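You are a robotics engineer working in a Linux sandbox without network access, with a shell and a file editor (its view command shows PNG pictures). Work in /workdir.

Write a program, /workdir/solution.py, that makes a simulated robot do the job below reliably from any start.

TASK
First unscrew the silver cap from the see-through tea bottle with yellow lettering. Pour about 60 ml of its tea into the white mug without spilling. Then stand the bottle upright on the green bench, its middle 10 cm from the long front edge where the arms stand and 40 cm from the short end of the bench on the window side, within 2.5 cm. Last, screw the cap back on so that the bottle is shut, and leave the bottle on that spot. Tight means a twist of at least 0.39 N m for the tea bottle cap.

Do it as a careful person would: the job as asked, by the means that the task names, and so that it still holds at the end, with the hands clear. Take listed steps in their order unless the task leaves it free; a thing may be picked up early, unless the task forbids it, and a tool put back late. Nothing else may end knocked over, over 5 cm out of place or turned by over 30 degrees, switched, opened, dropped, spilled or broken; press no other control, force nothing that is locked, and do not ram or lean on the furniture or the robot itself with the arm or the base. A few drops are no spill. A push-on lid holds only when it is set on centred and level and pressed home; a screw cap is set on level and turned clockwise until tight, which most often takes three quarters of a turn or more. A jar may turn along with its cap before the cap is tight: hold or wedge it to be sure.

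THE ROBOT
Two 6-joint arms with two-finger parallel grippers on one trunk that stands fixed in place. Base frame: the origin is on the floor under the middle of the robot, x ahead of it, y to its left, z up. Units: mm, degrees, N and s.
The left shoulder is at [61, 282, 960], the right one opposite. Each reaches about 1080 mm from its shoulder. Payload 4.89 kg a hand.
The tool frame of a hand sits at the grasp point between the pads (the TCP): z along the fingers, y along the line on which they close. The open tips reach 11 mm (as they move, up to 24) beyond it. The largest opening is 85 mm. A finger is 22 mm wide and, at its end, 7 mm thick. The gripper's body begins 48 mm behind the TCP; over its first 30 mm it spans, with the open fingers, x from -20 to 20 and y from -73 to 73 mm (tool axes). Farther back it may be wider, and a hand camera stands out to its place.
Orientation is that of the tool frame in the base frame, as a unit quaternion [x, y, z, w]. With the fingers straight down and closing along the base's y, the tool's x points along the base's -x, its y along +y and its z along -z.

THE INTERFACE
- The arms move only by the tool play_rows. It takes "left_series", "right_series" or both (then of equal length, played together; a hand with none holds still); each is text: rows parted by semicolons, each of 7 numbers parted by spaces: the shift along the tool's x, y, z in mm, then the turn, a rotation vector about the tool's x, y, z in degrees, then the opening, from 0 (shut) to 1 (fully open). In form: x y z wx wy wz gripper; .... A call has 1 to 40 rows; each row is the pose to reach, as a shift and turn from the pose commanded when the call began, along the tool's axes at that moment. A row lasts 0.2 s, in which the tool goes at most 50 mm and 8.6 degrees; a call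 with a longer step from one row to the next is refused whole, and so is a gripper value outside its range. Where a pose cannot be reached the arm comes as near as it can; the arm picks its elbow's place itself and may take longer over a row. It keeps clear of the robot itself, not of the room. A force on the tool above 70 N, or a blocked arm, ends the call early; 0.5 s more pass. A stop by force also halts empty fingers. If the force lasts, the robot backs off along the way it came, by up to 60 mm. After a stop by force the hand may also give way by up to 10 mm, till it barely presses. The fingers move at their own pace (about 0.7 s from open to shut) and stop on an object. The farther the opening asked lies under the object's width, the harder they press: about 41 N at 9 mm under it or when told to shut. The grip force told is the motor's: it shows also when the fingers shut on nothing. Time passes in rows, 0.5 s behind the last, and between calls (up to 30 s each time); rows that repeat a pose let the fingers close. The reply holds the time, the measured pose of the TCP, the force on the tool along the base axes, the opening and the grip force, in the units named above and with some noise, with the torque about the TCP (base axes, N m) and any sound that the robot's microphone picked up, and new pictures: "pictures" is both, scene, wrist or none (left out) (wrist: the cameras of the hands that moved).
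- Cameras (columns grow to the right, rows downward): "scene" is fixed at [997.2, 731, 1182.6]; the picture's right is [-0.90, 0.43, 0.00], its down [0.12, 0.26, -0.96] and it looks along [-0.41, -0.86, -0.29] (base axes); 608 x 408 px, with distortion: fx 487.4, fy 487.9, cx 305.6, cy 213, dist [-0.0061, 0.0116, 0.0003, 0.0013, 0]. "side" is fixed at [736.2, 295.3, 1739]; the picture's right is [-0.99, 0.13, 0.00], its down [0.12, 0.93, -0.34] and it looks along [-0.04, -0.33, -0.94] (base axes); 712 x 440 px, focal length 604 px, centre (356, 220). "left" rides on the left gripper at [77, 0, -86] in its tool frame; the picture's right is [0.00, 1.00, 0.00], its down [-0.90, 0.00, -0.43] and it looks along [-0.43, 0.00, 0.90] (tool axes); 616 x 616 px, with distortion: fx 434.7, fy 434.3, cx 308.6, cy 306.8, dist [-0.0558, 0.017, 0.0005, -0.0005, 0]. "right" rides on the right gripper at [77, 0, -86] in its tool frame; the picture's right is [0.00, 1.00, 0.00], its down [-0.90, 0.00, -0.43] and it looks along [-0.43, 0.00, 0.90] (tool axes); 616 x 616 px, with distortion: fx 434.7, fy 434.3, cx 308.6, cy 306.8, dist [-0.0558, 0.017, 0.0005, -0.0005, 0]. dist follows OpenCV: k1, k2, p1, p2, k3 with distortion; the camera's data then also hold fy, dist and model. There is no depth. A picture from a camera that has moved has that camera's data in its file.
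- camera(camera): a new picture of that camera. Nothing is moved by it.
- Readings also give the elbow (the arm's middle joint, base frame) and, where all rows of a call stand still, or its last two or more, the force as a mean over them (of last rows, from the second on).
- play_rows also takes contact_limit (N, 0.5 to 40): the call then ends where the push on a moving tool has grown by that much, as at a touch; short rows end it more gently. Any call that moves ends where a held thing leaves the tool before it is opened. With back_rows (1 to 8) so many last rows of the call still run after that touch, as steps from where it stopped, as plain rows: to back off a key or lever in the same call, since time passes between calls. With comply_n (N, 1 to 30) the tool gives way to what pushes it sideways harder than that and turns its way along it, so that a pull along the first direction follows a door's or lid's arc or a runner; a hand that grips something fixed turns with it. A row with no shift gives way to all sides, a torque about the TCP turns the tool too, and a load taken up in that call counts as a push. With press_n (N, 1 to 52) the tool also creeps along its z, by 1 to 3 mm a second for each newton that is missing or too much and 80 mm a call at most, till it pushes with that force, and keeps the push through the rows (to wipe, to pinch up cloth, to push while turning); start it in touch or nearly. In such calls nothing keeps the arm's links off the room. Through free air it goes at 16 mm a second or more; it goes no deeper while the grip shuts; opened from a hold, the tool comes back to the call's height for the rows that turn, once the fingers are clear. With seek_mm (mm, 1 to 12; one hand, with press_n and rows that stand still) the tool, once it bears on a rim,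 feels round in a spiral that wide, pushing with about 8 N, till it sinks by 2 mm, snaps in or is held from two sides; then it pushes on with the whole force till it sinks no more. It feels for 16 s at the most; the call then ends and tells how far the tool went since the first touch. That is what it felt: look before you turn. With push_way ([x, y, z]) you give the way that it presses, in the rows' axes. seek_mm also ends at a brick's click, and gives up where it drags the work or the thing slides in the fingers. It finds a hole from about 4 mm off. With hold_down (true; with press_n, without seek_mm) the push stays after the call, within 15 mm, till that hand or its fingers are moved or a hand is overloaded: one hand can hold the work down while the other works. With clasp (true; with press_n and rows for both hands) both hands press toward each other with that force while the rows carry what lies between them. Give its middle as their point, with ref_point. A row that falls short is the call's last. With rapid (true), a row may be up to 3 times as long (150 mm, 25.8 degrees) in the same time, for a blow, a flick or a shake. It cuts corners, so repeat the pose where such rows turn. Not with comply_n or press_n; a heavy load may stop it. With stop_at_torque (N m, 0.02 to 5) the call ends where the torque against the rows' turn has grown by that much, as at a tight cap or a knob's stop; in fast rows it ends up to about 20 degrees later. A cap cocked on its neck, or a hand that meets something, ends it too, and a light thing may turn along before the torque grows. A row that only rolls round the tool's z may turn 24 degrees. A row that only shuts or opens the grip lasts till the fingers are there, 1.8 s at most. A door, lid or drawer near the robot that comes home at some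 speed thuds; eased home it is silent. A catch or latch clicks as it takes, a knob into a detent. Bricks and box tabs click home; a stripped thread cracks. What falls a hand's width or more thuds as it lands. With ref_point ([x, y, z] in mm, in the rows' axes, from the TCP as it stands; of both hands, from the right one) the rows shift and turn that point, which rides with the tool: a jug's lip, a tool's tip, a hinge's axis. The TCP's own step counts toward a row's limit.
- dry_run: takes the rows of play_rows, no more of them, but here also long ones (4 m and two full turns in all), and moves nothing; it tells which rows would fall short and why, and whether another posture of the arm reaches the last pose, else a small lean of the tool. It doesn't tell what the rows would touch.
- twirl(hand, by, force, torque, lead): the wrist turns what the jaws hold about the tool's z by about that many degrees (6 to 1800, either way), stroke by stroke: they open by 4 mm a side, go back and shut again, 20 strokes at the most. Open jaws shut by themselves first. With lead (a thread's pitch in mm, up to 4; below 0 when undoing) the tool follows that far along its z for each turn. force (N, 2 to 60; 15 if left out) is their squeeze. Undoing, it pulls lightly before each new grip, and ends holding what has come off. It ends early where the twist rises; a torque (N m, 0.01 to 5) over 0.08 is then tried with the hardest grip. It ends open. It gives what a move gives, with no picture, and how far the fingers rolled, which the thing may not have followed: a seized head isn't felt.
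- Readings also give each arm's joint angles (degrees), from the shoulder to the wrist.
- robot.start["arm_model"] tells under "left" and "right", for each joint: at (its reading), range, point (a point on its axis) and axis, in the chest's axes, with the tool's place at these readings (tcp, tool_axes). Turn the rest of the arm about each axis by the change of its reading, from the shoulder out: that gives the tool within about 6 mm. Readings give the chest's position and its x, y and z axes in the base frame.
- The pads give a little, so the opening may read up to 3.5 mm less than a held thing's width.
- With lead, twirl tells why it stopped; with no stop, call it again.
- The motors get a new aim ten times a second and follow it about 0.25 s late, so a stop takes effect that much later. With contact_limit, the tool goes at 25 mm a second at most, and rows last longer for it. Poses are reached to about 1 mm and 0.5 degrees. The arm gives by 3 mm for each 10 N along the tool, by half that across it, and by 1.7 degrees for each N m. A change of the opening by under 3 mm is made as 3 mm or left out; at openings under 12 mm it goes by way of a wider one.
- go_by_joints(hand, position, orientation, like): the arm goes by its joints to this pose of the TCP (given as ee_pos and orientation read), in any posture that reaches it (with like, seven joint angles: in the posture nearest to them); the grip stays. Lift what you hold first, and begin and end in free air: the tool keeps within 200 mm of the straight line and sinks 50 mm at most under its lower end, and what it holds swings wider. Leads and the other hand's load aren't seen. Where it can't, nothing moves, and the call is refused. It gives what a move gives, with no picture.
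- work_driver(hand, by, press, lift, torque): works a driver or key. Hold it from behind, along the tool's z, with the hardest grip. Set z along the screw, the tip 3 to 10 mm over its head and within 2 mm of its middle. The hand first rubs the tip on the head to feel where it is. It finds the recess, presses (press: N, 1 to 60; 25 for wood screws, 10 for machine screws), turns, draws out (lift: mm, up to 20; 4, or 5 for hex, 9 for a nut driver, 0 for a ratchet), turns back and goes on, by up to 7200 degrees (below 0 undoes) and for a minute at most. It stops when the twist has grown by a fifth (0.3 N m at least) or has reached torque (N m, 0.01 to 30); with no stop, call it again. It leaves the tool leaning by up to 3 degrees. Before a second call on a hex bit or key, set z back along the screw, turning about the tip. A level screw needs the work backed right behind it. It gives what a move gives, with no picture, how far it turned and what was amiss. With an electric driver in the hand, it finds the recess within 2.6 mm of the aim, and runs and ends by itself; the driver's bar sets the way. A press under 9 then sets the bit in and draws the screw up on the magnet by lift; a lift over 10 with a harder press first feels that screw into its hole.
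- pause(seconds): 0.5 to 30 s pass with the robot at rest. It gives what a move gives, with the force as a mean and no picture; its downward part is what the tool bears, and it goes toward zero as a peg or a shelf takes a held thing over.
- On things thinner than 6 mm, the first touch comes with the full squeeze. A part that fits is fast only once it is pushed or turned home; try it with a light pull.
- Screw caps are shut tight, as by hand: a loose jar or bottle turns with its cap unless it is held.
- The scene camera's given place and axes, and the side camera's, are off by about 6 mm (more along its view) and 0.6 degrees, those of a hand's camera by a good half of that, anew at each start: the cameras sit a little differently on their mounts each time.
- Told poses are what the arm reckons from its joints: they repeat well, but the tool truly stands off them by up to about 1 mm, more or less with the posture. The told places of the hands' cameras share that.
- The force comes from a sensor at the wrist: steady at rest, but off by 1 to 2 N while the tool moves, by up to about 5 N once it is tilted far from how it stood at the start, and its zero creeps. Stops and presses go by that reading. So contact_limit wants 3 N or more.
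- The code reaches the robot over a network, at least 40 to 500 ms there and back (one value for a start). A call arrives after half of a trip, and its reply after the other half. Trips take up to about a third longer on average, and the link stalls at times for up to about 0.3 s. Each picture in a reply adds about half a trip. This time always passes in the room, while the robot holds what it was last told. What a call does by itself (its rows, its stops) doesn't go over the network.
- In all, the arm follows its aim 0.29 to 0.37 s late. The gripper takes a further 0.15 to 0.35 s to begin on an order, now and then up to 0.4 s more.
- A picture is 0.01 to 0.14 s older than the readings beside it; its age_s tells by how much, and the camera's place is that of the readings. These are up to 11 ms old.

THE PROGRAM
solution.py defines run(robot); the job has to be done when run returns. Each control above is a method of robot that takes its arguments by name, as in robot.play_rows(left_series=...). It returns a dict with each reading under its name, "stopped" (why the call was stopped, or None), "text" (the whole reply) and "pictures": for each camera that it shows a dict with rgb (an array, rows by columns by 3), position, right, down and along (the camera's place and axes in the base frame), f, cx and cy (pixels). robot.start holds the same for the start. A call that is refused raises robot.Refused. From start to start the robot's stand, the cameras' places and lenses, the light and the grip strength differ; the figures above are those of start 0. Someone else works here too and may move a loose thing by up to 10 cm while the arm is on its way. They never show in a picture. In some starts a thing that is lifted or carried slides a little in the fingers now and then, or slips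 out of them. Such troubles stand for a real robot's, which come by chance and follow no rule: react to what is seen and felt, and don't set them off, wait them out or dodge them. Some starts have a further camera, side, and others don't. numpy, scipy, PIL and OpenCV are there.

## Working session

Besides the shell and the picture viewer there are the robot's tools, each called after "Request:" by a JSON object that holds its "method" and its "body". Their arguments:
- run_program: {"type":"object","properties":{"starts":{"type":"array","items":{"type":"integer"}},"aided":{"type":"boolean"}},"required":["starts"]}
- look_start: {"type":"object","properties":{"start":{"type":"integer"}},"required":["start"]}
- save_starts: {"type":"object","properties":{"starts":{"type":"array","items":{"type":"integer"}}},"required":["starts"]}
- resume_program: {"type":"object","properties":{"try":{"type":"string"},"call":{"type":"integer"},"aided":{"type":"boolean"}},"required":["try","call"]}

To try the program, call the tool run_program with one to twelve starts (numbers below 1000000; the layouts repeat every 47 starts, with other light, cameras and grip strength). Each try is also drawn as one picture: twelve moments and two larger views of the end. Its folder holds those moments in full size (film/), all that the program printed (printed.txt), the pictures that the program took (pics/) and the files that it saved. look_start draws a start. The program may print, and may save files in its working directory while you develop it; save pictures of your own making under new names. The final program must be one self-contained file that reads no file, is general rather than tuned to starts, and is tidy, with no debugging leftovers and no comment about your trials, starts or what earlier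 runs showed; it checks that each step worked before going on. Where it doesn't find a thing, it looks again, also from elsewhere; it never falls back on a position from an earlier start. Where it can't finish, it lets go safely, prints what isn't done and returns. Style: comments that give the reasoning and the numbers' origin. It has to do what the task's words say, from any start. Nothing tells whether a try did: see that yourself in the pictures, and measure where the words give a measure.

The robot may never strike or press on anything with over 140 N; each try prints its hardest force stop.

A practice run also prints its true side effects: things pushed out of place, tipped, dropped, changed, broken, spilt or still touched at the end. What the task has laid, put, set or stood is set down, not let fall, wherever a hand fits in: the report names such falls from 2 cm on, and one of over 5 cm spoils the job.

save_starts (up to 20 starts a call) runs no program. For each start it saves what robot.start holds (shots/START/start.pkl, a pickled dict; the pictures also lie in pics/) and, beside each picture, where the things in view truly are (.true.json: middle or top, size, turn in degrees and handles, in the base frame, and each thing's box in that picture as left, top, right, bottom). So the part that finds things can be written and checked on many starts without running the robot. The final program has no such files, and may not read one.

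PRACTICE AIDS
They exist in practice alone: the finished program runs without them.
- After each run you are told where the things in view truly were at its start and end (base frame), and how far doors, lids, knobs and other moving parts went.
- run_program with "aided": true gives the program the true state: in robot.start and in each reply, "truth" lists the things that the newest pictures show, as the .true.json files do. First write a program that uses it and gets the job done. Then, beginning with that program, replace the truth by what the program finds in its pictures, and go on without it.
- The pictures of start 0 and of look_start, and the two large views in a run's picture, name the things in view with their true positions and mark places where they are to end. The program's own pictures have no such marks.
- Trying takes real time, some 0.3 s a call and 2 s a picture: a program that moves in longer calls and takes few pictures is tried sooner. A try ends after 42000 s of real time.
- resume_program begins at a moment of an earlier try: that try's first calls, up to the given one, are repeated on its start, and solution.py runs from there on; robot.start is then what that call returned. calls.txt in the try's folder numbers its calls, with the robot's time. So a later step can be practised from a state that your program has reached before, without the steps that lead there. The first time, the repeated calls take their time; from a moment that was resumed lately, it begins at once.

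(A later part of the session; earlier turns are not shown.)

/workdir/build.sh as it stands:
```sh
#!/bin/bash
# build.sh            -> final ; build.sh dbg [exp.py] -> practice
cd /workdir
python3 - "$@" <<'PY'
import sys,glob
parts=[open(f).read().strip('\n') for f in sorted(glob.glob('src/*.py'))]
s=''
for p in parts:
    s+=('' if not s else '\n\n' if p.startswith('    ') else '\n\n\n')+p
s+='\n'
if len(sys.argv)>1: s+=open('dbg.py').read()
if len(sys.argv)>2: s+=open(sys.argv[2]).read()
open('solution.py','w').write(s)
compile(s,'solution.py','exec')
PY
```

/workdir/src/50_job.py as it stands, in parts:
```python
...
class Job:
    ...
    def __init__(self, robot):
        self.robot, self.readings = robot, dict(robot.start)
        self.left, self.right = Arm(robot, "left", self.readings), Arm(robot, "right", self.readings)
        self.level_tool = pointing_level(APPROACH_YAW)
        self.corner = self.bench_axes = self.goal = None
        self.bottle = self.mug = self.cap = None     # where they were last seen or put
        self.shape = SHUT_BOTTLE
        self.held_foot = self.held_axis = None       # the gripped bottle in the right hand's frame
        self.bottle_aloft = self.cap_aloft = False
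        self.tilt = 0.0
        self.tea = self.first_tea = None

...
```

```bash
        if np.linalg.norm(self.right.tcp - clear) > 8:
            raise Trouble("the right hand could not be turned level")

    # ---- looking

    def sight(self, view, shape, expected=None, raised=0.0, height_spread=1.5):
        """The foot of an upright thing on the bench (or `raised` above it), or None.

        It is sought all over the picture as well as where it is expected, since it may have
        been moved. A true outline scores 0.7 to 1, a chance one 0.6 at most.
        """
        height = self.corner[2] + raised
        feet = spots_of_colour(view, shape.patch(view), height + shape.patch_height) - shape.patch_height * UP
        ahead, along, _ = ((feet - self.corner) @ self.bench_axes).T
        feet = feet[(ahead > 10) & (ahead < 520) & (along > 10) & (along < 1000)]
        if expected is not None:
            step = np.linalg.norm(expected - view.place) / 150          # 3 px
            feet = np.vstack([feet, grid(expected, (5 * step, step), (5 * step, step), None)])
        if len(feet) == 0:
            return None
        foot, score = fit_upright(view, shape, feet, height, height_spread)
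        return foot if score > 0.65 else None

    def watch(self, target, yaw, slant, distance):
        """Aims the left camera at the target along the heading `yaw`, `slant` off straight down.

        Where the arm is too short for that, it looks from farther back at the same height.
        """
        height = distance * np.cos(np.radians(slant))
        for slant in np.arange(slant, slant + 20, 2):
            tool = pointing_down(yaw, slant - CAMERA_SLANT)
            position = target + height * (UP - np.tan(np.radians(slant)) * heading(yaw)) - tool @ CAMERA_PLACE
            if left_reaches(position, tool[:, 2]):
                break
        self.left.swing(position, yaw, slant - CAMERA_SLANT)

    def stand_by(self):
        """Takes the left hand out of the bottle's way, to where it overlooks the bench."""
        self.watch(self.on_bench(170, 560), 0, CAMERA_SLANT, 540)

    def seek(self, shape, name, places):
        """Looks for a thing with the left camera, at one stretch of the bench after the other."""
        for ahead, along in places:
            target = self.on_bench(ahead, along)
            self.watch(target, yaw_of(target - LEFT_SHOULDER), 32, 580)
            foot = self.sight(self.left.look(), shape)
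            if foot is not None:
                return foot
        raise Trouble(f"the {name} wasn't found on the bench")

    # ---- taking hold of the bottle

    def seek_bottle(self):
        """Looks over the bench from in front of it, from several places if need be."""
        for along in (280, 120, 440, 0):
            self.right.move(self.on_bench(-150, along, 250), pointing_level(APPROACH_YAW, 12))
            self.bottle = self.sight(self.right.look(), self.shape, height_spread=3)
            if self.bottle is not None:
                return
        raise Trouble("the tea bottle wasn't found standing on the bench")

    def before_bottle(self, gap):
        return self.bottle + GRIP_HEIGHT * UP - gap * self.level_tool[:, 2]

    def release_bottle(self):
        """Opens the right hand and draws it back, gently while its fingers are beside the bottle."""
        self.right.grip(1)
        self.held_foot, self.bottle_aloft = None, False
        away = -unit(self.right.tool[:, 2] * [1, 1, 0])
        self.right.move(self.right.tcp + 30 * away, pace=5)
        self.right.move(self.right.tcp + 190 * away)

    def approach_bottle(self):
        """Closes in by stages with a new look at each. False if the bottle has been moved."""
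        for gap in (220, 160, 110, 60, 30):
            self.right.move(self.before_bottle(gap), self.level_tool, pace=30 if gap > 150 else 10)
            view, expected = self.right.look(), self.bottle
            self.bottle = self.sight(view, self.shape, expected)
            if self.bottle is None or apart(self.bottle, expected) > (8 if gap < 150 else 30):
                self.right.move(self.right.tcp - (220 - gap) * self.level_tool[:, 2], pace=10)
                return False
            if gap == 160:
                self.tea = tea_in_bottle(view, self.bottle)
        self.corner[2] = self.goal[2] = self.bottle[2]       # from this near, the foot tells it best
        return True

    def hold_bottle(self):
        """Has the right hand hold the standing bottle; on the way it reads the tea's level."""
        for _ in range(5):
            if self.right.holds(BOTTLE_WIDTH):
                return
            if self.right.opening == 0:
                self.release_bottle()
            if self.bottle is None:
                self.seek_bottle()
            if self.approach_bottle():
                self.right.feel(self.before_bottle(0), self.level_tool, pace=3)
                self.right.grip(0)
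                self.bottle = self.right.tcp * [1, 1, 0] + self.corner[2] * UP
                self.held_foot, self.held_axis = (self.bottle - self.right.tcp) @ self.right.tool, np.array([1.0, 0, 0])
        raise Trouble("the bottle could not be gripped")

    # ---- carrying the bottle

    def hand_for(self, foot, tilt=0.0):
        """The right hand's pose that puts the held bottle's foot there, tilted to the left."""
        pitch = np.degrees(np.arcsin(self.held_axis[2]))
        tool = self.level_tool @ turn([0, 0, -tilt]) @ turn([0, pitch, 0])
        return foot - tool @ self.held_foot, tool

    def check_hold(self, view):
        """Measures in the left camera's picture how the bottle has slid or swung. False if unclear."""
        if not self.right.holds(BOTTLE_WIDTH):
            raise Trouble("the bottle has slipped from the hand")
        foot, axis, score = fit_held(view, self.shape, np.array([-GRIP_HEIGHT - 25, 0, 0]), np.array([1.0, 0, 0]),
                                     self.right.tcp, self.right.tool, (36, 3), (9, 3), (24, 3))
        if score > 0.6:
            self.held_foot, self.held_axis = foot * [1, 0, 1], axis
        return score > 0.6

    def lift_bottle(self):
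        self.stand_by()
        self.bottle_aloft = True
        self.right.move(self.right.tcp + 30 * UP, pace=6)
        self.right.move(self.right.tcp + (CARRY_HEIGHT - 30) * UP, pace=15)

    def stand_bottle(self, spot):
        """Sets the carried bottle down by feel, once the left camera has seen how it hangs."""
        self.watch(spot + 120 * UP, -95, 50, 400)
        self.right.move(*self.hand_for(spot + CARRY_HEIGHT * UP), pace=20)
        for height in (70, 20):
            self.check_hold(self.left.look())
            if self.right.feel(*self.hand_for(spot + height * UP), pace=5, limit=6):
                break
        else:
            self.check_hold(self.left.look())
            self.right.feel(*self.hand_for(spot + 12 * UP), pace=4, limit=6)
            if not self.right.feel(*self.hand_for(spot - 20 * UP), limit=6):
                raise Trouble("the bench wasn't felt under the bottle")
        self.check_hold(self.left.look())
        if (self.right.tcp + self.right.tool @ self.held_foot - spot)[2] > 12:
            self.right.move(self.right.tcp + 50 * UP, pace=10)
            raise Trouble("something lies where the bottle is to stand")
        self.release_bottle()
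        self.bottle = spot.copy()

    def hold_bottle_at(self, spot):
        """Holds the bottle standing on the spot, and carries it there first if it is elsewhere."""
        for _ in range(3):
            self.hold_bottle()
            if apart(self.bottle, spot) < SPOT_SLACK:
                return
            self.lift_bottle()
            self.stand_bottle(spot)
        raise Trouble("the bottle doesn't come to stand where it should")

    # ---- the cap

    def wrist_yaw(self, joint_angle):
        """The left hand's yaw at which its last joint reads about this when it is over the bottle."""
        return joint_angle + yaw_of(self.bottle - LEFT_SHOULDER) + 9     # the wrist sits 9 degrees aside

    def cap_yaw(self, place):
        """Beside the bottle the left hand is narrowest toward it with its camera turned away."""
        return (yaw_of(self.bottle - place) + 190) % 360 - 190

    def clear_of_bottle(self, spots, bottle):
        """Whether the left hand fits in there beside the bottle and the right hand behind that."""
        return np.all([apart(spots, bottle - behind * self.level_tool[:, 2]) > HAND_ROOM
                       for behind in (0, 60, 120)], axis=0)

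    def turn_cap(self, degrees):
        """Turns the left hand along the thread, anticlockwise above 0."""
        self.left.travel([(self.left.tcp + share * degrees / 360 * THREAD_PITCH * UP,
                           turn(share * degrees * UP) @ self.left.tool) for share in shares(abs(degrees) / 8)])

    def grip_cap(self, expected, yaw, heights):
        """Comes down on the cap, with a look from each of the heights above it. False if it isn't there."""
        raised = expected[2] - self.corner[2]
        for height in heights:
            self.left.swing(expected + (CAP_HEIGHT + height) * UP, yaw)
            seen = self.sight(self.left.look(), CAP, expected, raised, height_spread=3)
            if seen is None or apart(seen, expected) > 15:
                return False
            expected = seen
        # With the TCP at the cap's top the fingertips cover two thirds of its side.
        self.left.feel(expected + CAP_HEIGHT * UP, pointing_down(yaw), pace=4)
        self.left.grip(0)
        if not self.left.holds(CAP_WIDTH):
            raise Trouble("the cap could not be gripped")
        return True

    def unscrew(self):
        """Takes the cap off the held bottle. False if there is none on it."""
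        yaw = self.wrist_yaw(-160)                   # the last joint turns from -175 to 175
        self.left.swing(self.bottle + (BOTTLE_HEIGHT + 90) * UP, yaw)
        if not self.grip_cap(self.bottle + CAP_SEAT * UP, yaw, (65, 30)):
            return False
        for _ in range(4):
            self.turn_cap(320)
            here = self.left.tcp
            if not self.left.feel(here + 10 * UP, pace=1, limit=6):      # a light pull: is it off?
                self.shape, self.cap_aloft = OPEN_BOTTLE, True
                self.left.move(here + 50 * UP, pace=8)
                return True
            self.left.move(here)
            self.left.grip(1)
            self.left.swing(here, yaw)
            self.left.grip(0)
        raise Trouble("the cap did not come off")

    def lay_cap(self, room):
        """Lays the cap on bare mat, where it is in nobody's way and can be taken up again."""
        spots = grid(self.on_bench(220, 450), (180, 5), (300, 5), None)
        spots = spots[left_reaches(spots + 250 * UP) & self.clear_of_bottle(spots, self.goal)
                      & self.clear_of_bottle(spots, self.bottle)]
        # Room beyond 65 mm is of no use to the open fingers; then a short way counts.
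        spot = spots[np.argmax(np.minimum(room(spots), 65) - 0.03 * apart(spots, self.goal))]
        yaw = self.cap_yaw(spot)
        self.left.move(self.left.tcp * [1, 1, 0] + (self.corner[2] + BOTTLE_HEIGHT + 55) * UP, pace=15)
        self.left.swing(spot + (BOTTLE_HEIGHT + 55) * UP, yaw)
        self.left.move(spot + 130 * UP, pace=20)
        self.left.move(spot + 45 * UP, pointing_down(yaw), pace=5, contact_limit=6)
        if not self.left.feel(spot + (CAP_HEIGHT - 8) * UP) or not self.left.holds(CAP_WIDTH):
            raise Trouble("the cap wasn't felt to reach the bench")
        self.release_cap()
        self.cap = spot

    def release_cap(self):
        self.left.grip(1)
        self.cap_aloft = False
        self.left.move(self.left.tcp + 30 * UP, pace=6)
        self.left.move(self.left.tcp + max(0, self.corner[2] + 250 - self.left.tcp[2]) * UP)

    def seek_cap(self):
        self.cap = self.seek(CAP, "cap", ((200, 520), (200, 300), (300, 700), (150, 130)))

    def fetch_cap(self):
        yaw = self.cap_yaw(self.cap)
        self.left.swing(self.cap + 250 * UP, yaw)
        if not self.grip_cap(self.cap, yaw, (150, 70, 30)):
            raise Trouble("the cap is no longer where it lay")
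        self.cap_aloft = True
        self.left.move(self.left.tcp + 20 * UP, pace=5)
        self.left.move(self.cap + (BOTTLE_HEIGHT + 55) * UP, pace=15)

    def seat_cap(self):
        """Sets the carried cap level on the neck, round which it has under 1 mm of play."""
        yaw, over = self.wrist_yaw(160), self.bottle + (BOTTLE_HEIGHT + 55) * UP
        self.left.swing(over, yaw)
        foot, axis, score = fit_held(self.left.look(), CAP, CAP_HEIGHT * UP, -UP,
                                     self.left.tcp, self.left.tool, (8, 2), (8, 2), (18, 3))
        if score < 0.65:
            raise Trouble("the cap isn't seen in the fingers")
        tool = pointing_down(yaw) @ turn([0, np.degrees(np.arcsin(axis[0])), 0])
        seated = self.bottle + (CAP_SEAT + 0.75 * THREAD_PITCH) * UP - tool @ foot
        self.left.move(seated + 22 * UP, tool, pace=6, spin=3)
        self.left.feel(seated - 4 * UP, pace=1.5, limit=5)
        for spiral in (5, 10):
            # It rests 13 mm too high if its skirt stands on the rim; the spiral finds the middle.
            if self.left.tcp[2] < seated[2] + 5:
                break
            self.left.follow([(self.left.tcp, self.left.tool)] * 2, press_n=10, seek_mm=spiral, push_way=list(axis * -1))
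        if self.left.tcp[2] > seated[2] + 5:
            self.left.move(over, pace=8)
            raise Trouble("the cap doesn't sink onto the neck")
        # Let go, the cap lies level by itself, and the new grip is true to its axis.
        self.left.grip(1)
        self.shape, self.cap_aloft = SHUT_BOTTLE, False
        self.left.move(self.left.tcp + 30 * UP, pace=6)
        if not self.grip_cap(self.bottle + (CAP_SEAT + 0.75 * THREAD_PITCH) * UP, yaw, (30,)):
            raise Trouble("the cap isn't seen on the neck")

    def tighten(self):
        """Turns by steps that shrink as the twist grows, by some 0.04 N m a degree at the end.

        A stop by torque would come late, and the hand's way back from it would loosen the cap.
        """
        zero = self.left.reading("torque")[2]
        turned = turned_under_load = twist = 0.0
        while twist < TWIST_WANTED and turned_under_load < 24 and turned < 700:
            if self.left.reading("joint angles")[6] < -155:
                self.left.grip(1)
                self.left.swing(self.left.tcp, self.wrist_yaw(160))
                self.left.grip(0)
            step = max(2.0, (TWIST_WANTED - twist) / 0.045)
            self.turn_cap(-step)
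            twist = self.left.reading("torque")[2] - zero
            turned += step
            turned_under_load += step * (twist > 0.3)        # much of it means that the pads slip
        self.release_cap()
        if twist < TWIST_LEAST or turned < 180:              # a cocked cap binds early
            raise Trouble(f"the cap isn't shut: {twist:.2f} N m after {turned:.0f} degrees")
        print(f"The cap is tight: {twist:.2f} N m after {turned:.0f} degrees.")

    # ---- pouring

    def pouring_pose(self, tilt):
        """The lip comes down toward the mug's middle as the bottle tilts, its body clear of the rim."""
        upright = max(np.cos(np.radians(tilt)), 0)
        # If the bottle has slid, the lower finger is nearer the mug and needs more height.
        clearance = 18 + 0.4 * max(0, -self.held_foot[0] - GRIP_HEIGHT - 15)
        lip = (self.mug + (MUG_HEIGHT + clearance + 230 * upright ** 1.5) * UP
               + (6 + 100 * upright ** 2) * self.level_tool[:, 1])
        return self.hand_for(lip - self.level_tool @ turn([0, 0, -tilt]) @ [BOTTLE_HEIGHT, -35, 0], tilt)

    def tilt_bottle(self, end, step):
        start, self.tilt = self.tilt, max(self.tilt, end)
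        self.right.move(*self.pouring_pose(start), pace=4, spin=1.5)
        self.right.travel([self.pouring_pose(start + share * (end - start))
                           for share in shares(abs(end - start) / step)])
        self.tilt = end

    def check_aim(self):
        """Looks at the mug and the bottle anew; either may have shifted."""
        for _ in range(2):
            view = self.left.look()
            mug = self.sight(view, MUG, self.mug)
            if self.check_hold(view) and mug is not None:
                break
            self.left.move(self.left.tcp + 60 * self.left.tool[:, 1] + 20 * UP)
        else:
            raise Trouble("the mug and the bottle aren't both seen")
        if apart(mug, self.mug) > 25:
            raise Trouble("the mug has been moved")
        if -self.held_foot[0] > GRIP_HEIGHT + 45:            # the shoulder begins 73 mm over the grip
            raise Trouble("the bottle has slid too far in the hand")
        self.mug = mug

    def pour_down_to(self, last_tilt):
        self.mug = self.seek(MUG, "white mug", ((240, 260), (240, 480), (200, 100), (350, 700)))
        self.lift_bottle()
        self.right.move(*self.pouring_pose(0), pace=20)
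        yaw = yaw_of(self.mug - LEFT_SHOULDER) - 8
        self.watch(self.mug + 170 * UP + 70 * heading(yaw), yaw, 50, 420)
        self.check_aim()
        # The tea reaches the lip 2 degrees before the tilt that keeps all of it.
        self.tilt_bottle(tilt_that_keeps(self.tea) - 7, 2.5)
        for tilt in (tilt_that_keeps(self.tea) - 3, (tilt_that_keeps(self.tea) + last_tilt) / 2, last_tilt):
            self.check_aim()
            self.tilt_bottle(tilt, 0.3)
        self.right.wait(SETTLE_TIME)
        self.tilt_bottle(0, 2.5)

    # ---- the steps

    def open_bottle(self):
        self.hold_bottle()
        if not left_reaches(self.bottle + (BOTTLE_HEIGHT + 90) * UP):
            self.hold_bottle_at(self.goal - [0, 60, 0] @ self.bench_axes.T)
        self.stand_by()
        self.room = bare_mat(self.left.look(), self.corner, self.bench_axes)
        if self.unscrew():
            self.lay_cap(self.room)
        else:
            self.seek_cap()

    def pour(self):
        """Pours by tilt, as the level can't be read meanwhile; then reads it, and adds what is missing."""
        extra_tilt = 0.0
        for _ in range(3):
            self.hold_bottle()
            if self.tea is None:
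                raise Trouble("the tea's level isn't seen")
            self.first_tea = self.first_tea or self.tea
            keep = self.first_tea - POUR_ML
            if self.tea < keep + POUR_SLACK:
                print(f"Poured {self.first_tea - self.tea:.0f} ml of {self.first_tea:.0f}.")
                return
            self.pour_down_to(tilt_that_keeps(keep) + extra_tilt)
            self.stand_bottle(self.goal)
            self.hold_bottle()
            extra_tilt += min(tilt_that_keeps(keep) - tilt_that_keeps(self.tea or keep), 1.0)
        raise Trouble("too little tea has run out")

    def place_bottle(self):
        self.hold_bottle_at(self.goal)

    def shut_bottle(self):
        self.hold_bottle_at(self.goal)
        if self.shape is OPEN_BOTTLE or not self.unscrew():
            self.seek_cap()
            self.fetch_cap()
        self.seat_cap()
        self.tighten()

    def finish(self):
        self.stand_by()
        self.hold_bottle_at(self.goal)
        self.release_bottle()
        self.bottle = self.sight(self.right.look(), SHUT_BOTTLE, self.bottle)
        if self.bottle is None or apart(self.bottle, self.goal) > SPOT_SLACK + 3:
            raise Trouble("the bottle isn't seen on its spot")
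        print(f"The shut bottle stands {apart(self.bottle, self.goal):.0f} mm from its spot.")

    def let_go(self):
        """Sets down what the hands carry, opens them and draws them back."""
        if self.cap_aloft and self.left.holds(CAP_WIDTH):
            self.lay_cap(self.room)
        elif self.left.opening == 0 or (self.corner is not None and self.left.tcp[2] < self.corner[2] + 240):
            self.release_cap()
        if self.bottle_aloft and self.right.holds(BOTTLE_WIDTH):
            if self.tilt:
                self.tilt_bottle(0, 2.5)
            self.stand_bottle(self.bottle)
        elif self.right.opening == 0:
            self.release_bottle()
        self.tilt = 0.0
E
cat > src/80_run.py <<'E'
def run(robot):
    job = Job(robot)
    steps = [("find the bench", job.get_ready),
             ("unscrew the cap", job.open_bottle),
             ("pour the tea", job.pour),
             ("stand the bottle on its spot", job.place_bottle),
             ("screw the cap back on", job.shut_bottle),
             ("leave the bottle on its spot", job.finish)]
    for index, (name, step) in enumerate(steps):
        for _ in range(4):
            try:
                step()
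                break
            except (Trouble, robot.Refused) as trouble:
                print(f"Trouble in trying to {name}: {trouble}.")
            try:
                job.let_go()
            except (Trouble, robot.Refused) as trouble:
                print(f"Trouble in letting go: {trouble}.")
        else:
            print("Not done: " + "; ".join(name for name, _ in steps[index:]) + ".")
            return
    print("Done.")
E
python3 - <<'E'
import re
s=open('/workdir/src/20_models.py').read()
f=open('/workdir/src/30_find.py').read()
# colour tests belong to the models
a=f.index('def amber'); b=f.index('def spots_of_colour')
cols=f[a:b]; f=f[:a]+f[b:]
s=s.replace('class Lathe:',cols+'class Lathe:')
s=s.replace('''    `colours` are the weights of log red, green and blue in which its edges show best.
    """

    def __init__(self, walls=(), rings=(), colours=None):
        self.colours = colours
''','''    `colours` are the weights of log red, green and blue in which its edges show best. `patch`
    marks a colour that shows on its axis at `patch_height`, which tells where to try the outline.
    """

    def __init__(self, walls=(), rings=(), colours=None, patch=None, patch_height=0.0):
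        self.colours, self.patch, self.patch_height = colours, patch, patch_height
''')
s=s.replace('''[FOOT_RING, (34.8, 179.7, (0, 345), 24, 0)], colours=(-1, 2, 0))''','''[FOOT_RING, (34.8, 179.7, (0, 345), 24, 0)],
                    colours=(-1, 2, 0), patch=amber, patch_height=10)''')
s=s.replace('''(39.7, 163, (-75, 75), 12, 0)], colours=(-1, 2, 0))''','''(39.7, 163, (-75, 75), 12, 0)],
                    colours=(-1, 2, 0), patch=amber, patch_height=10)''')
s=s.replace('''(38, 2, (-60, 60), 12, 1)])''','''(38, 2, (-60, 60), 12, 1)],
            patch=pale, patch_height=80)''')
s=s.replace('''(39.5, 0, (-50, 50), 12, 0)])''','''(39.5, 0, (-50, 50), 12, 0)],
            patch=pale, patch_height=CAP_HEIGHT)''')
open('/workdir/src/20_models.py','w').write(s); open('/workdir/src/30_find.py','w').write(f)
c=open('/workdir/src/10_camera.py').read()
c=c.replace('''

    def sees(self, points):
        return sample(self.free, self.project(points), cv2.BORDER_CONSTANT) > 0.99
''','\n')
open('/workdir/src/10_camera.py','w').write(c)
E
cat > dbg.py <<'E'


# ===== practice only
import pickle as _pickle, time as _time, inspect as _inspect
np.set_printoptions(precision=1, suppress=True, linewidth=220)
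class _Spy:
    def __init__(s, robot):
        s._r = robot; s.start = robot.start; s.Refused = robot.Refused; s.n = 0; s.truth = {}; s.last = robot.start; s.tag=''; s.inhand={}; s.calls=0
        s._t(robot.start)
    def _t(s, r):
        j=_JOB[0]
        for t in r.get('truth', []) or []:
            if isinstance(t, dict):
                o = s.truth.get(t['name']); h={'tea bottle':'right','tea bottle cap':'left'}.get(t['name'])
                held = h and hasattr(j,'right') and (getattr(j,h).opening==0 or j.right.opening==0 and j.shape is SHUT_BOTTLE)
                if o and 'centre' in t and not held and np.linalg.norm(np.subtract(t['centre'], o['centre'])) > 4:
                    print('   !! moved', t['name'], o['centre'], t['centre'], 'tilt', t.get('tilt'), s.last['time_s'])
                s.truth[t['name']] = t
                if h and hasattr(j,'right') and h+'_ee_pos' in r:
                    if getattr(j,h).opening==0:
                        p=(np.array(t['centre'])-r[h+'_ee_pos'])@Rotation.from_quat(r[h+'_orientation']).as_matrix()
                        if h in s.inhand and np.linalg.norm(p-s.inhand[h])>3.5: print('   !! slid', t['name'], s.inhand[h], p, 'tilt', t.get('tilt'), 'z', r[h+'_ee_pos'][2], r['time_s'], 'call', s.calls); s.inhand[h]=p
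                        s.inhand.setdefault(h,p)
                    else: s.inhand.pop(h,None)
    def __getattr__(s, name):
        f = getattr(s._r, name)
        def g(**kw):
            r = f(**kw); s.calls+=1
            if name == 'dry_run': return r
            s._t(r); s.last = {**s.last, **r}
            if r.get('stopped'): print('   stop', s.last['time_s'], 'call', s.calls, r['stopped'][:130], s.last['left_ee_pos'] if 'left_series' in kw else s.last['right_ee_pos'])
            if 'sound' in r['text']: print('   SOUND', r['time_s'], [l for l in r['text'].split('\n') if 'sound' in l])
            if name == 'camera':
                s.n += 1; c = kw['camera']
                fn = [x.function for x in _inspect.stack(0)[1:5] if x.function not in ('look', 'g')][0]
                s.tag = 'p_%02d_%s_%s' % (s.n, c, fn); j=_JOB[0]
                _pickle.dump({'pic': r['pictures'][c], 'r': {k: v for k, v in s.last.items() if k not in ('pictures', 'arm_model')}, 'truth': s.truth,
                              'corner': j.corner, 'bench_axes': j.bench_axes, 'shape': _shape_name(j.shape), 'state': {k: getattr(j,k) for k in ('bottle','mug','cap','held_foot','held_axis','tilt','tea')},
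                              'rig': {h: (getattr(j, h).camera_place, getattr(j, h).camera_axes) for h in ('left', 'right')}}, open(s.tag + '.pkl', 'wb'))
            return r
        return g
_JOB = [None]
_init = Job.__init__
def _new_init(self, robot):
    _JOB[0] = self; _init(self, _Spy(robot))
Job.__init__ = _new_init
def _truth(name):
    t = _JOB[0].robot.truth.get(name)
    return None if t is None else (t['centre'], t.get('tilt'))
def _shape_name(shape): return [k for k, v in globals().items() if v is shape][0]
_fit_upright = fit_upright
def fit_upright(view, shape, *a, **k):
    r = _fit_upright(view, shape, *a, **k); n = _shape_name(shape)
    print('  ', _JOB[0].robot.tag, _JOB[0].robot.last['time_s'], n, r[0], 'q %.2f' % r[1], _truth({'MUG': 'mug', 'CAP': 'tea bottle cap'}.get(n, 'tea bottle')) or '')
    return r
_fit_held = fit_held
def fit_held(view, shape, foot, axis, tcp, tool, *a, **k):
    r = _fit_held(view, shape, foot, axis, tcp, tool, *a, **k); n = _shape_name(shape)
    t = _truth('tea bottle cap' if 'CAP' in n else 'tea bottle')
    print('  ', _JOB[0].robot.tag, _JOB[0].robot.last['time_s'], 'held', n, 'mid', r[0] + (9 if 'CAP' in n else 90) * r[1], 'axis', np.degrees(np.arcsin(r[1])), 'q %.2f' % r[2], t and ((t[0] - tcp) @ tool, t[1]) or '')
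    return r
def _trace(name):
    f = getattr(Job, name)
    def g(self, *a, **k):
        print('>', name, self.robot.last['time_s'], 'call', self.robot.calls, *[x for x in a if not callable(x)]); return f(self, *a, **k)
    setattr(Job, name, g)
for _n in ('get_ready unscrew lay_cap pour_down_to lift_bottle stand_bottle fetch_cap seat_cap tighten let_go').split():
    if hasattr(Job, _n): _trace(_n)
def show(a, tag=''):
    print('    ', tag, a.hand, _JOB[0].robot.last['time_s'], a.tcp, 'F', a.reading('force'), 'T', a.readings[a.hand+'_torque'], 'w', a.reading('gripper_width'), a.reading('gripper_force'), 'q6', a.reading('joint angles')[6])
_tea = tea_in_bottle
def tea_in_bottle(*a):
    r = _tea(*a); print('   TEA', r); return r
_turn_cap = Job.turn_cap
_TW = []
def _tc(self, d):
    _turn_cap(self, d)
    if d > 0: show(self.left, 'unscrewed')
    else: _TW.append('%.0f:%.2f' % (self.left.reading('joint angles')[6], self.left.reading('torque')[2]))
Job.turn_cap = _tc
_rc = Job.release_cap
def _rc2(self):
    if _TW: print('   twist', ' '.join(_TW)); _TW.clear(); show(self.left)
    _rc(self)
Job.release_cap = _rc2
E
python3 - <<'E'
s=open('/workdir/dev.py').read()
s=s[:s.index('def pview')].replace('[0-3]*','[0-4]*')
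s+='''def pview(f):
    d=pickle.load(open(f,'rb')); h=f.split('/')[-1].split('_')[2]; v=View(d['pic']); cp,ca=d['rig'][h]
    P,R=pose(d['r'],h)
    if 'mount' in d: e=d['mount']; cp=cp+e[:3]; ca=turn(e[3:])@ca
    v.place=P+R@cp; v.axes=R@ca; v.free=own_hand_mask(v,P,R,d['r'][h+'_gripper_width'])
    v.P,v.R,v.r,v.corner,v.d=P,R,d['r'],d['corner'],d; v.truth={t['name']:t for t in d['r'].get('truth',[]) or []}
    return v
'''
open('/workdir/dev.py','w').write(s)
E
./build.sh dbg; python3 -c "import solution"; python3 -m pyflakes solution.py 2>/dev/null | head
```

```text
(no output)
```

```bash
cd /workdir; sed -i 's/push_way=list(axis \* -1))/push_way=(-axis).tolist())/; s/        self.corner = self.bench_axes = self.goal = None/        self.corner = self.bench_axes = self.goal = self.room = None/' src/50_job.py; ./build.sh dbg
```

```text
(no output)
```

Request:
{"method": "run_program", "body": {"starts": [0,2,3,4], "aided": true}}

```text
start 0: the program ran to its end; ended at 355 s after 214 calls; force stops 0; side effects: none; picture: runs/018_start0/film.png
truly, at the start (base frame, mm): tea bottle middle [740.0, 30.0, 850.0], turned -90.0 degrees; mug middle [890.0, -118.0, 807.0], turned -90.0 degrees; right bench end top [780.0, 90.0, 760.0], turned -90.0 degrees; tea bottle cap middle [740.0, 30.0, 933.0], turned -90.0 degrees; power bank middle [705.0, 320.0, 771.0], turned -98.0 degrees; microfibre cloth middle [779.0, -178.0, 763.0], its own corners [[720.0, -115.0, 765.0], [719.0, -231.0, 765.0], [834.0, -240.0, 763.0], [836.0, -123.0, 763.0]], 100% lying open; used blue glove middle [817.0, 420.0, 813.0]; earphone middle [743.0, 412.0, 767.0], turned -85.0 degrees
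truly, at the end (base frame, mm): tea bottle middle [752.0, 100.0, 850.0], turned -86.0 degrees; mug middle [890.0, -118.0, 807.0], turned -90.0 degrees; right bench end top [780.0, 90.0, 760.0], turned -90.0 degrees; tea bottle cap middle [752.0, 100.0, 934.0], turned -14.0 degrees; power bank middle [705.0, 320.0, 771.0], turned -98.0 degrees; microfibre cloth middle [779.0, -178.0, 763.0], its own corners [[720.0, -115.0, 765.0], [719.0, -231.0, 765.0], [834.0, -240.0, 763.0], [836.0, -123.0, 763.0]], 100% lying open; earphone cord middle [811.0, 312.0, 761.0]; parts scale tare button middle [934.0, 5.0, 779.0], slid to -0.0 (shut 0.0, open 2.0); used blue glove middle [817.0, 420.0, 813.0]; teal scrap pail middle [814.0, 424.0, 813.0], turned -90.0 degrees; earphone middle [743.0, 412.0, 767.0], turned -85.0 degrees; earphone jack middle [916.0, 250.0, 763.0], turned -90.0 degrees
truly, parts that move: parts scale tare button slides from 0 (shut) to 2 (open) mm: -0 at the start, -0 to -0 on the way, -0 at the end; second left parts cabinet drawer slides from 0 (shut) to 125 (open) mm: 0 at the start, 0 to 0 on the way, 0 at the end; third left parts cabinet drawer slides from 0 (shut) to 125 (open) mm: 0 at the start, 0 to 0 on the way, 0 at the end; bottom left parts cabinet drawer slides from 0 (shut) to 125 (open) mm: 0 at the start, 0 to 0 on the way, 0 at the end; top right parts cabinet drawer slides from 0 (shut) to 125 (open) mm: 0 at the start, 0 to 0 on the way, 0 at the end; second right parts cabinet drawer slides from 0 (shut) to 125 (open) mm: 0 at the start, 0 to 0 on the way, 0 at the end; top third parts cabinet drawer slides from 0 (shut) to 125 (open) mm: 0 at the start, 0 to 0 on the way, 0 at the end; second third parts cabinet drawer slides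 from 0 (shut) to 125 (open) mm: 0 at the start, 0 to 0 on the way, 0 at the end
.5, -0.3, -4.6]), 1)
   p_30_left_stand_bottle 216.9 held OPEN_BOTTLE mid [-8.   0.4 -3.5] axis [87.7 -0.7 -2.2] q 0.80 (array([-6.2,  0. , -3.7]), 0)
   stop 220.9 call 127 stopped in row 9 (right hand): the force on the tool changed by as much as was asked; the commanded pose now lies on the row's lin [754.8, 100.5, 857.0]
   p_31_left_stand_bottle 222.0 held OPEN_BOTTLE mid [-5.2  0.4 -4.1] axis [86.8 -0.5 -3.1] q 0.80 (array([-6.1, -0.5, -3.6]), 1)
   p_32_right_approach_bottle 231.0 OPEN_BOTTLE [756.  100.8 760.4] q 0.87 ([753.0, 100.0, 850.0], 0)
   p_33_right_approach_bottle 233.8 OPEN_BOTTLE [754.3 100.7 760.2] q 0.87 ([753.0, 100.0, 850.0], 0)
   TEA 48.254863159139255
   p_34_right_approach_bottle 236.9 OPEN_BOTTLE [753.9 100.3 760.3] q 0.87 ([753.0, 100.0, 850.0], 0)
   p_35_right_approach_bottle 240.1 OPEN_BOTTLE [753.1 100.5 761.6] q 0.84 ([753.0, 100.0, 850.0], 0)
   p_36_right_approach_bottle 242.8 OPEN_BOTTLE [752.8 100.3 760.9] q 0.80 ([753.0, 100.0, 850.0], 0)
Poured 63 ml of 112.
   p_37_left_seek 252.7 CAP [856.5 184.5 761.9] q 0.95 ([857.0, 186.0, 769.0], 0)
> fetch_cap 252.7 call 152
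   p_38_left_grip_cap 259.8 CAP [856.2 184.6 759. ] q 1.00 ([857.0, 186.0, 769.0], 0)
   p_39_left_grip_cap 262.6 CAP [856.  184.6 759.1] q 0.99 ([857.0, 186.0, 769.0], 0)
   p_40_left_grip_cap 265.2 CAP [856.  184.9 759.2] q 1.00 ([857.0, 186.0, 769.0], 0)
> seat_cap 275.8 call 166
   p_41_left_seat_cap 286.2 held CAP mid [-1.   0.1  9.5] axis [  0.4   0.2 -89.6] q 0.99 (array([ 0.4, -0.4,  8.1]), 0)
   stop 291.2 call 172 stopped in row 11 (left hand): the force on the tool changed by as much as was asked; the commanded pose now lies on the row's lin [754.5, 100.0, 957.8]
   stop 297.2 call 173 stopped in row 2 (left hand): it sank and bears again, or is held from two sides; the commanded pose is now the measured one [752.5, 100.2, 945.0]
   p_42_left_grip_cap 303.5 CAP [751.9 100.4 926.3] q 1.00 ([753.0, 100.0, 937.0], 0)
> tighten 308.9 call 180
   twist 145:0.07 133:0.07 121:0.08 109:0.09 98:0.08 86:0.08 74:0.08 62:0.08 51:0.09 39:0.09 28:0.07 16:0.07 4:0.07 -8:0.08 -20:0.08 -32:0.06 -44:0.09 -56:0.08 -68:0.07 -80:0.08 -91:0.30 -98:0.47 -100:0.55 -102:0.57 -104:0.66
      left 337.6 [752.   99.5 941.8] F [ 2.7 -2.1 -0.2] T [-0.08, -0.24, 0.66] w 77.6 40.6 q6 -104.3
The cap is tight: 0.67 N m after 264 degrees.
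   p_43_right_finish 354.5 SHUT_BOTTLE [754.9 100.8 761.1] q 0.85 ([752.0, 100.0, 850.0], 0)
The shut bottle stands 5 mm from its spot.
Done.

start 2: the program ran to its end; ended at 419 s after 231 calls; force stops 0; side effects: none; picture: runs/018_start2/film.png
truly, at the start (base frame, mm): tea bottle middle [740.0, 80.0, 850.0], turned -90.0 degrees; mug middle [890.0, -68.0, 807.0], turned -90.0 degrees; right bench end top [780.0, 140.0, 760.0], turned -90.0 degrees; power bank middle [705.0, 370.0, 771.0], turned -98.0 degrees; tea bottle cap middle [740.0, 80.0, 933.0], turned -90.0 degrees; earphone middle [743.0, 462.0, 767.0], turned -85.0 degrees; used blue glove middle [817.0, 470.0, 813.0]; teal scrap pail middle [814.0, 474.0, 813.0], turned -90.0 degrees; earphone cord middle [811.0, 362.0, 761.0]
truly, at the end (base frame, mm): tea bottle middle [752.0, 150.0, 850.0], turned -88.0 degrees; mug middle [890.0, -68.0, 807.0], turned -90.0 degrees; right bench end top [780.0, 140.0, 760.0], turned -90.0 degrees; tea bottle cap middle [752.0, 150.0, 934.0], turned -15.0 degrees; power bank middle [705.0, 370.0, 771.0], turned -98.0 degrees; microfibre cloth middle [779.0, -128.0, 763.0], its own corners [[720.0, -65.0, 765.0], [719.0, -181.0, 765.0], [834.0, -190.0, 763.0], [836.0, -73.0, 763.0]], 100% lying open; earphone cord middle [811.0, 362.0, 761.0]; parts scale tare button middle [934.0, 55.0, 779.0], slid to -0.0 (shut 0.0, open 2.0); used blue glove middle [817.0, 470.0, 813.0]; teal scrap pail middle [814.0, 474.0, 813.0], turned -90.0 degrees; earphone middle [743.0, 462.0, 767.0], turned -85.0 degrees; earphone jack middle [916.0, 300.0, 763.0], turned -90.0 degrees
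truly, parts that move: parts scale tare button slides from 0 (shut) to 2 (open) mm: -0 at the start, -0 to -0 on the way, -0 at the end; second left parts cabinet drawer slides from 0 (shut) to 125 (open) mm: 0 at the start, 0 to 0 on the way, 0 at the end; third left parts cabinet drawer slides from 0 (shut) to 125 (open) mm: 0 at the start, 0 to 0 on the way, 0 at the end; bottom left parts cabinet drawer slides from 0 (shut) to 125 (open) mm: 0 at the start, 0 to 0 on the way, 0 at the end; second right parts cabinet drawer slides from 0 (shut) to 125 (open) mm: 0 at the start, 0 to 0 on the way, 0 at the end; top third parts cabinet drawer slides from 0 (shut) to 125 (open) mm: 0 at the start, 0 to 0 on the way, 0 at the end; second third parts cabinet drawer slides from 0 (shut) to 125 (open) mm: 0 at the start, 0 to 0 on the way, 0 at the end; third right parts cabinet drawer slides from 0 (shut) to 125 (open) mm: 0 at the start, 0 to 0 on the way, 0 at the end
0.8 -1.6] axis [89.6 -0.2  0.3] q 0.84 (array([ 8.8, -0.1, -0.4]), 0)
   p_33_left_stand_bottle 275.5 held OPEN_BOTTLE mid [ 9.6  0.1 -1.2] axis [89.8  0.1  0.2] q 0.73 (array([9.3, 0.1, 0.3]), 0)
   stop 280.1 call 146 stopped in row 10 (right hand): the force on the tool changed by as much as was asked; the commanded pose now lies on the row's li [751.9, 150.3, 841.0]
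   p_34_left_stand_bottle 281.2 held OPEN_BOTTLE mid [11.2  0.3 -0.8] axis [89.9 -0.1 -0. ] q 0.78 (array([9. , 0.3, 0. ]), 0)
   p_35_right_approach_bottle 290.4 OPEN_BOTTLE [753.8 150.8 760.5] q 0.86 ([752.0, 150.0, 850.0], 0)
   p_36_right_approach_bottle 293.3 OPEN_BOTTLE [753.6 151.  760.9] q 0.88 ([752.0, 150.0, 850.0], 0)
   TEA 4.523893421169295
   p_37_right_approach_bottle 296.8 OPEN_BOTTLE [753.3 150.5 760.8] q 0.87 ([752.0, 150.0, 850.0], 0)
   p_38_right_approach_bottle 300.1 OPEN_BOTTLE [752.7 150.2 762.2] q 0.85 ([752.0, 150.0, 850.0], 0)
   p_39_right_approach_bottle 303.0 OPEN_BOTTLE [752.2 150.1 762. ] q 0.77 ([752.0, 150.0, 850.0], 0)
   p_40_left_seek 313.3 CAP [856.3 235.7 762.2] q 0.92 ([857.0, 237.0, 769.0], 0)
> fetch_cap 313.3 call 171
   p_41_left_grip_cap 320.7 CAP [856.4 235.5 758.7] q 1.00 ([857.0, 237.0, 769.0], 0)
   p_42_left_grip_cap 323.7 CAP [856.3 235.5 758.5] q 0.99 ([857.0, 237.0, 769.0], 0)
   p_43_left_grip_cap 326.5 CAP [856.2 235.7 758.6] q 1.00 ([857.0, 237.0, 769.0], 0)
> seat_cap 337.2 call 185
   p_44_left_seat_cap 347.8 held CAP mid [-0.1  0.1  9.7] axis [  0.2   0.2 -89.7] q 0.99 (array([1.7, 0.1, 8.3]), 0)
   stop 353.1 call 191 stopped in row 12 (left hand): the force on the tool changed by as much as was asked; the commanded pose now lies on the row's lin [752.7, 149.7, 957.1]
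   stop 360.1 call 192 stopped in row 2 (left hand): it sank and bears again, or is held from two sides; the commanded pose is now the measured one [750.9, 150.8, 944.5]
   p_45_left_grip_cap 366.3 CAP [750.9 150.8 925.7] q 0.99 ([752.0, 150.0, 937.0], 0)
> tighten 371.9 call 199
   twist 145:0.11 134:0.10 122:0.09 109:0.09 97:0.10 85:0.09 73:0.09 60:0.03 47:0.10 35:0.11 23:0.07 10:0.09 -2:0.11 -14:0.10 -25:0.09 -38:0.08 -50:0.09 -62:0.10 -74:0.08 -87:0.16 -97:0.47 -101:0.37 -107:0.70
      left 400.7 [751.6 150.6 941.7] F [ 1.5 -3.3  0.4] T [-0.14, -0.49, 0.7] w 77.2 40.7 q6 -106.7
The cap is tight: 0.68 N m after 266 degrees.
   p_46_right_finish 418.3 SHUT_BOTTLE [753.8 150.4 761.3] q 0.89 ([752.0, 150.0, 850.0], 0)
The shut bottle stands 3 mm from its spot.
Done.

start 3: the program ran to its end; ended at 352 s after 183 calls; force stops 0; side effects: none; picture: runs/018_start3/film.png
truly, at the start (base frame, mm): tea bottle middle [690.0, 30.0, 850.0], turned -90.0 degrees; mug middle [840.0, -118.0, 807.0], turned -90.0 degrees; right bench end top [730.0, 90.0, 760.0], turned -90.0 degrees; tea bottle cap middle [690.0, 30.0, 933.0], turned -90.0 degrees; microfibre cloth middle [729.0, -178.0, 763.0], its own corners [[670.0, -115.0, 765.0], [669.0, -231.0, 765.0], [784.0, -240.0, 763.0], [786.0, -123.0, 763.0]], 100% lying open; power bank middle [655.0, 320.0, 771.0], turned -98.0 degrees; used blue glove middle [767.0, 420.0, 813.0]; teal scrap pail middle [764.0, 424.0, 813.0], turned -90.0 degrees; earphone middle [693.0, 412.0, 767.0], turned -85.0 degrees
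truly, at the end (base frame, mm): tea bottle middle [702.0, 101.0, 850.0], turned -87.0 degrees; mug middle [840.0, -118.0, 807.0], turned -90.0 degrees; right bench end top [730.0, 90.0, 760.0], turned -90.0 degrees; tea bottle cap middle [702.0, 101.0, 934.0], turned -22.0 degrees; power bank middle [655.0, 320.0, 771.0], turned -98.0 degrees; microfibre cloth middle [729.0, -178.0, 763.0], its own corners [[670.0, -115.0, 765.0], [669.0, -231.0, 765.0], [784.0, -240.0, 763.0], [786.0, -123.0, 763.0]], 100% lying open; earphone cord middle [761.0, 312.0, 761.0]; parts scale tare button middle [884.0, 5.0, 779.0], slid to -0.0 (shut 0.0, open 2.0); used blue glove middle [767.0, 420.0, 813.0]; teal scrap pail middle [764.0, 424.0, 813.0], turned -90.0 degrees; earphone middle [693.0, 412.0, 767.0], turned -85.0 degrees; earphone jack middle [866.0, 250.0, 763.0], turned -90.0 degrees
truly, parts that move: parts scale tare button slides from 0 (shut) to 2 (open) mm: -0 at the start, -0 to -0 on the way, -0 at the end; second left parts cabinet drawer slides from 0 (shut) to 125 (open) mm: 0 at the start, 0 to 0 on the way, 0 at the end; third left parts cabinet drawer slides from 0 (shut) to 125 (open) mm: 0 at the start, 0 to 0 on the way, 0 at the end; bottom left parts cabinet drawer slides from 0 (shut) to 125 (open) mm: 0 at the start, 0 to 0 on the way, 0 at the end; top right parts cabinet drawer slides from 0 (shut) to 125 (open) mm: 0 at the start, 0 to 0 on the way, 0 at the end; second right parts cabinet drawer slides from 0 (shut) to 125 (open) mm: 0 at the start, 0 to 0 on the way, 0 at the end; top third parts cabinet drawer slides from 0 (shut) to 125 (open) mm: 0 at the start, 0 to 0 on the way, 0 at the end; second third parts cabinet drawer slides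 from 0 (shut) to 125 (open) mm: 0 at the start, 0 to 0 on the way, 0 at the end
2 -0.  -2.3] axis [89.5  0.4 -0.3] q 0.73 (array([ 7.8, -0.4,  0.5]), 0)
   stop 203.5 call 97 stopped in row 10 (right hand): the force on the tool changed by as much as was asked; the commanded pose now lies on the row's li [701.7, 100.2, 842.1]
   p_22_left_stand_bottle 204.8 held OPEN_BOTTLE mid [ 9.1  0.3 -1.1] axis [89.4 -0.1 -0.6] q 0.81 (array([ 7.9, -0.8,  0.5]), 0)
   p_23_right_approach_bottle 214.7 OPEN_BOTTLE [705.4 101.4 761.8] q 0.87 ([703.0, 101.0, 850.0], 0)
   p_24_right_approach_bottle 217.9 OPEN_BOTTLE [703.8 101.1 761.2] q 0.89 ([703.0, 101.0, 850.0], 0)
   TEA 6.0318578948923935
   p_25_right_approach_bottle 221.5 OPEN_BOTTLE [703.2 100.8 760.9] q 0.87 ([703.0, 101.0, 850.0], 0)
   p_26_right_approach_bottle 225.2 OPEN_BOTTLE [702.6 100.7 760.8] q 0.80 ([703.0, 101.0, 850.0], 0)
   p_27_right_approach_bottle 228.4 OPEN_BOTTLE [702.9 100.7 761.8] q 0.74 ([703.0, 101.0, 850.0], 0)
Poured 79 ml of 85.
   p_28_left_seek 238.8 CAP [802.  184.4 762.5] q 0.93 ([804.0, 185.0, 769.0], 0)
> fetch_cap 238.8 call 122
   p_29_left_grip_cap 246.4 CAP [804.1 185.1 759.5] q 0.99 ([804.0, 185.0, 769.0], 0)
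   p_30_left_grip_cap 249.7 CAP [803.8 184.8 759.2] q 1.00 ([804.0, 185.0, 769.0], 0)
   p_31_left_grip_cap 252.8 CAP [803.8 184.9 759.5] q 1.00 ([804.0, 185.0, 769.0], 0)
> seat_cap 264.0 call 136
   !! slid tea bottle cap [1.4 0.4 8.5] [ 1.4 -0.  16.7] tilt 1 z 996.7 269.3 call 137
   p_32_left_seat_cap 274.7 held CAP mid [-0.5  0.1 17.8] axis [ -0.1  -0.1 -89.9] q 0.97 (array([ 0.8,  0.2, 16.5]), 1)
   stop 280.0 call 142 stopped in row 12 (left hand): the force on the tool changed by as much as was asked; the commanded pose now lies on the row's lin [703.6, 100.3, 965.7]
   stop 288.4 call 143 stopped in row 2 (left hand): it sank and bears again, or is held from two sides; the commanded pose is now the measured one [701.7, 101.5, 952.7]
   p_33_left_grip_cap 295.4 CAP [701.8 101.5 926.7] q 0.99 ([703.0, 101.0, 937.0], 0)
> tighten 301.1 call 150
   twist 144:0.06 132:0.05 120:0.06 108:0.07 97:0.06 84:0.05 72:0.05 60:0.05 48:0.05 36:0.04 23:0.05 11:0.06 -1:0.05 -13:0.05 -26:0.04 -38:0.04 -50:0.04 -63:0.03 -76:0.06 -87:0.14 -97:0.32 -103:0.41 -107:0.58 -109:0.71
      left 332.6 [702.9 101.3 942.3] F [ 1.2 -3.6 -0.3] T [-0.23, -0.33, 0.71] w 77.1 37.3 q6 -109.0
The cap is tight: 0.73 N m after 268 degrees.
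   p_34_right_finish 350.9 SHUT_BOTTLE [704.1 100.9 761.8] q 0.88 ([702.0, 101.0, 850.0], 0)
The shut bottle stands 5 mm from its spot.
Done.

start 4: the program ran to its end; ended at 679 s after 390 calls; force stops 0; side effects: none; picture: runs/018_start4/film.png
truly, at the start (base frame, mm): tea bottle middle [790.0, 30.0, 850.0], turned -90.0 degrees; mug middle [940.0, -118.0, 807.0], turned -90.0 degrees; right bench end top [830.0, 90.0, 760.0], turned -90.0 degrees; tea bottle cap middle [790.0, 30.0, 933.0], turned -90.0 degrees; power bank middle [755.0, 320.0, 771.0], turned -98.0 degrees
truly, at the end (base frame, mm): tea bottle middle [803.0, 101.0, 850.0], turned -88.0 degrees; mug middle [940.0, -118.0, 807.0], turned -90.0 degrees; right bench end top [830.0, 90.0, 760.0], turned -90.0 degrees; tea bottle cap middle [803.0, 101.0, 934.0], turned -24.0 degrees; power bank middle [755.0, 320.0, 771.0], turned -98.0 degrees; microfibre cloth middle [829.0, -178.0, 763.0], its own corners [[770.0, -115.0, 765.0], [769.0, -231.0, 765.0], [884.0, -240.0, 763.0], [886.0, -123.0, 763.0]], 100% lying open; earphone cord middle [861.0, 312.0, 761.0]; parts scale tare button middle [984.0, 5.0, 779.0], slid to -0.0 (shut 0.0, open 2.0); used blue glove middle [867.0, 420.0, 813.0]; teal scrap pail middle [864.0, 424.0, 813.0], turned -90.0 degrees; earphone middle [793.0, 412.0, 767.0], turned -85.0 degrees; earphone jack middle [966.0, 250.0, 763.0], turned -90.0 degrees
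truly, parts that move: parts scale tare button slides from 0 (shut) to 2 (open) mm: -0 at the start, -0 to -0 on the way, -0 at the end; top right parts cabinet drawer slides from 0 (shut) to 125 (open) mm: 0 at the start, 0 to 0 on the way, 0 at the end; second right parts cabinet drawer slides from 0 (shut) to 125 (open) mm: 0 at the start, 0 to 0 on the way, 0 at the end; top third parts cabinet drawer slides from 0 (shut) to 125 (open) mm: 0 at the start, 0 to 0 on the way, 0 at the end; second third parts cabinet drawer slides from 0 (shut) to 125 (open) mm: 0 at the start, 0 to 0 on the way, 0 at the end; third right parts cabinet drawer slides from 0 (shut) to 125 (open) mm: 0 at the start, 0 to 0 on the way, 0 at the end; third third parts cabinet drawer slides from 0 (shut) to 125 (open) mm: 0 at the start, 0 to 0 on the way, 0 at the end; top second parts cabinet drawer slides from 0 (shut) to 125 (open) mm: 0 at the start, 0 to 0 on the way, 0 at the end
6 -1.3] axis [89.8 -0.2 -0.1] q 0.85 (array([ 8.3, -1.7,  0.1]), 0)
   p_72_left_stand_bottle 532.0 held OPEN_BOTTLE mid [ 7.2  0.2 -1.9] axis [90.  0. -0.] q 0.75 (array([ 8.4, -2.5, -0.1]), 0)
   stop 536.3 call 305 stopped in row 11 (right hand): the force on the tool changed by as much as was asked; the commanded pose now lies on the row's li [803.7, 99.3, 841.9]
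   p_73_left_stand_bottle 537.4 held OPEN_BOTTLE mid [ 8.3  0.5 -1.2] axis [89.5 -0.5 -0. ] q 0.80 (array([ 8.1, -1.8, -0.2]), 0)
   p_74_right_approach_bottle 546.3 OPEN_BOTTLE [808.   99.8 760.9] q 0.82 ([803.0, 101.0, 850.0], 0)
   p_75_right_approach_bottle 549.0 OPEN_BOTTLE [804.4  98.8 760.6] q 0.89 ([803.0, 101.0, 850.0], 0)
   TEA 0.5026548245743562
   p_76_right_approach_bottle 552.1 OPEN_BOTTLE [805.1  99.2 760.7] q 0.87 ([803.0, 101.0, 850.0], 0)
   p_77_right_approach_bottle 555.4 OPEN_BOTTLE [804.6  98.9 761.6] q 0.85 ([803.0, 101.0, 850.0], 0)
   p_78_right_approach_bottle 558.0 OPEN_BOTTLE [803.7  99.1 761.9] q 0.79 ([803.0, 101.0, 850.0], 0)
   p_79_left_seek 567.7 CAP [881.9 210.4 761.5] q 0.93 ([882.0, 210.0, 769.0], 0)
> fetch_cap 567.7 call 330
   p_80_left_grip_cap 574.2 CAP [881.1 209.2 758.4] q 0.98 ([882.0, 210.0, 769.0], 0)
   p_81_left_grip_cap 576.9 CAP [881.  209.  758.5] q 1.00 ([882.0, 210.0, 769.0], 0)
   p_82_left_grip_cap 579.5 CAP [880.7 209.1 758.6] q 0.98 ([882.0, 210.0, 769.0], 0)
> seat_cap 589.7 call 344
   p_83_left_seat_cap 599.8 held CAP mid [-0.9  0.   9.2] axis [  0.6   0.2 -89.4] q 0.98 (array([0.9, 0.1, 7.7]), 0)
   stop 604.9 call 350 stopped in row 12 (left hand): the force on the tool changed by as much as was asked; the commanded pose now lies on the row's lin [805.0, 98.2, 957.0]
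   stop 623.1 call 351 stopped in row 2 (left hand): it sank and bears again, or is held from two sides; the commanded pose is now the measured one [803.0, 101.5, 944.1]
   p_84_left_grip_cap 629.3 CAP [802.7 101.6 926.4] q 0.98 ([804.0, 101.0, 937.0], 0)
> tighten 635.0 call 358
   twist 146:0.09 134:0.09 122:0.08 110:0.07 98:0.09 86:0.09 74:0.08 62:0.07 50:0.05 38:0.06 25:0.06 13:0.10 1:0.07 -11:0.08 -23:0.08 -35:0.08 -47:0.06 -60:0.07 -72:0.06 -84:0.12 -95:0.26 -102:0.59 -105:0.66
      left 661.5 [803.3 101.2 941.3] F [ 0.3 -0.8  0.5] T [-0.31, -0.32, 0.66] w 78.0 35.8 q6 -104.6
The cap is tight: 0.66 N m after 265 degrees.
   p_85_right_finish 678.3 SHUT_BOTTLE [807.5  99.9 761.5] q 0.82 ([803.0, 101.0, 850.0], 0)
The shut bottle stands 6 mm from its spot.
Done.
```

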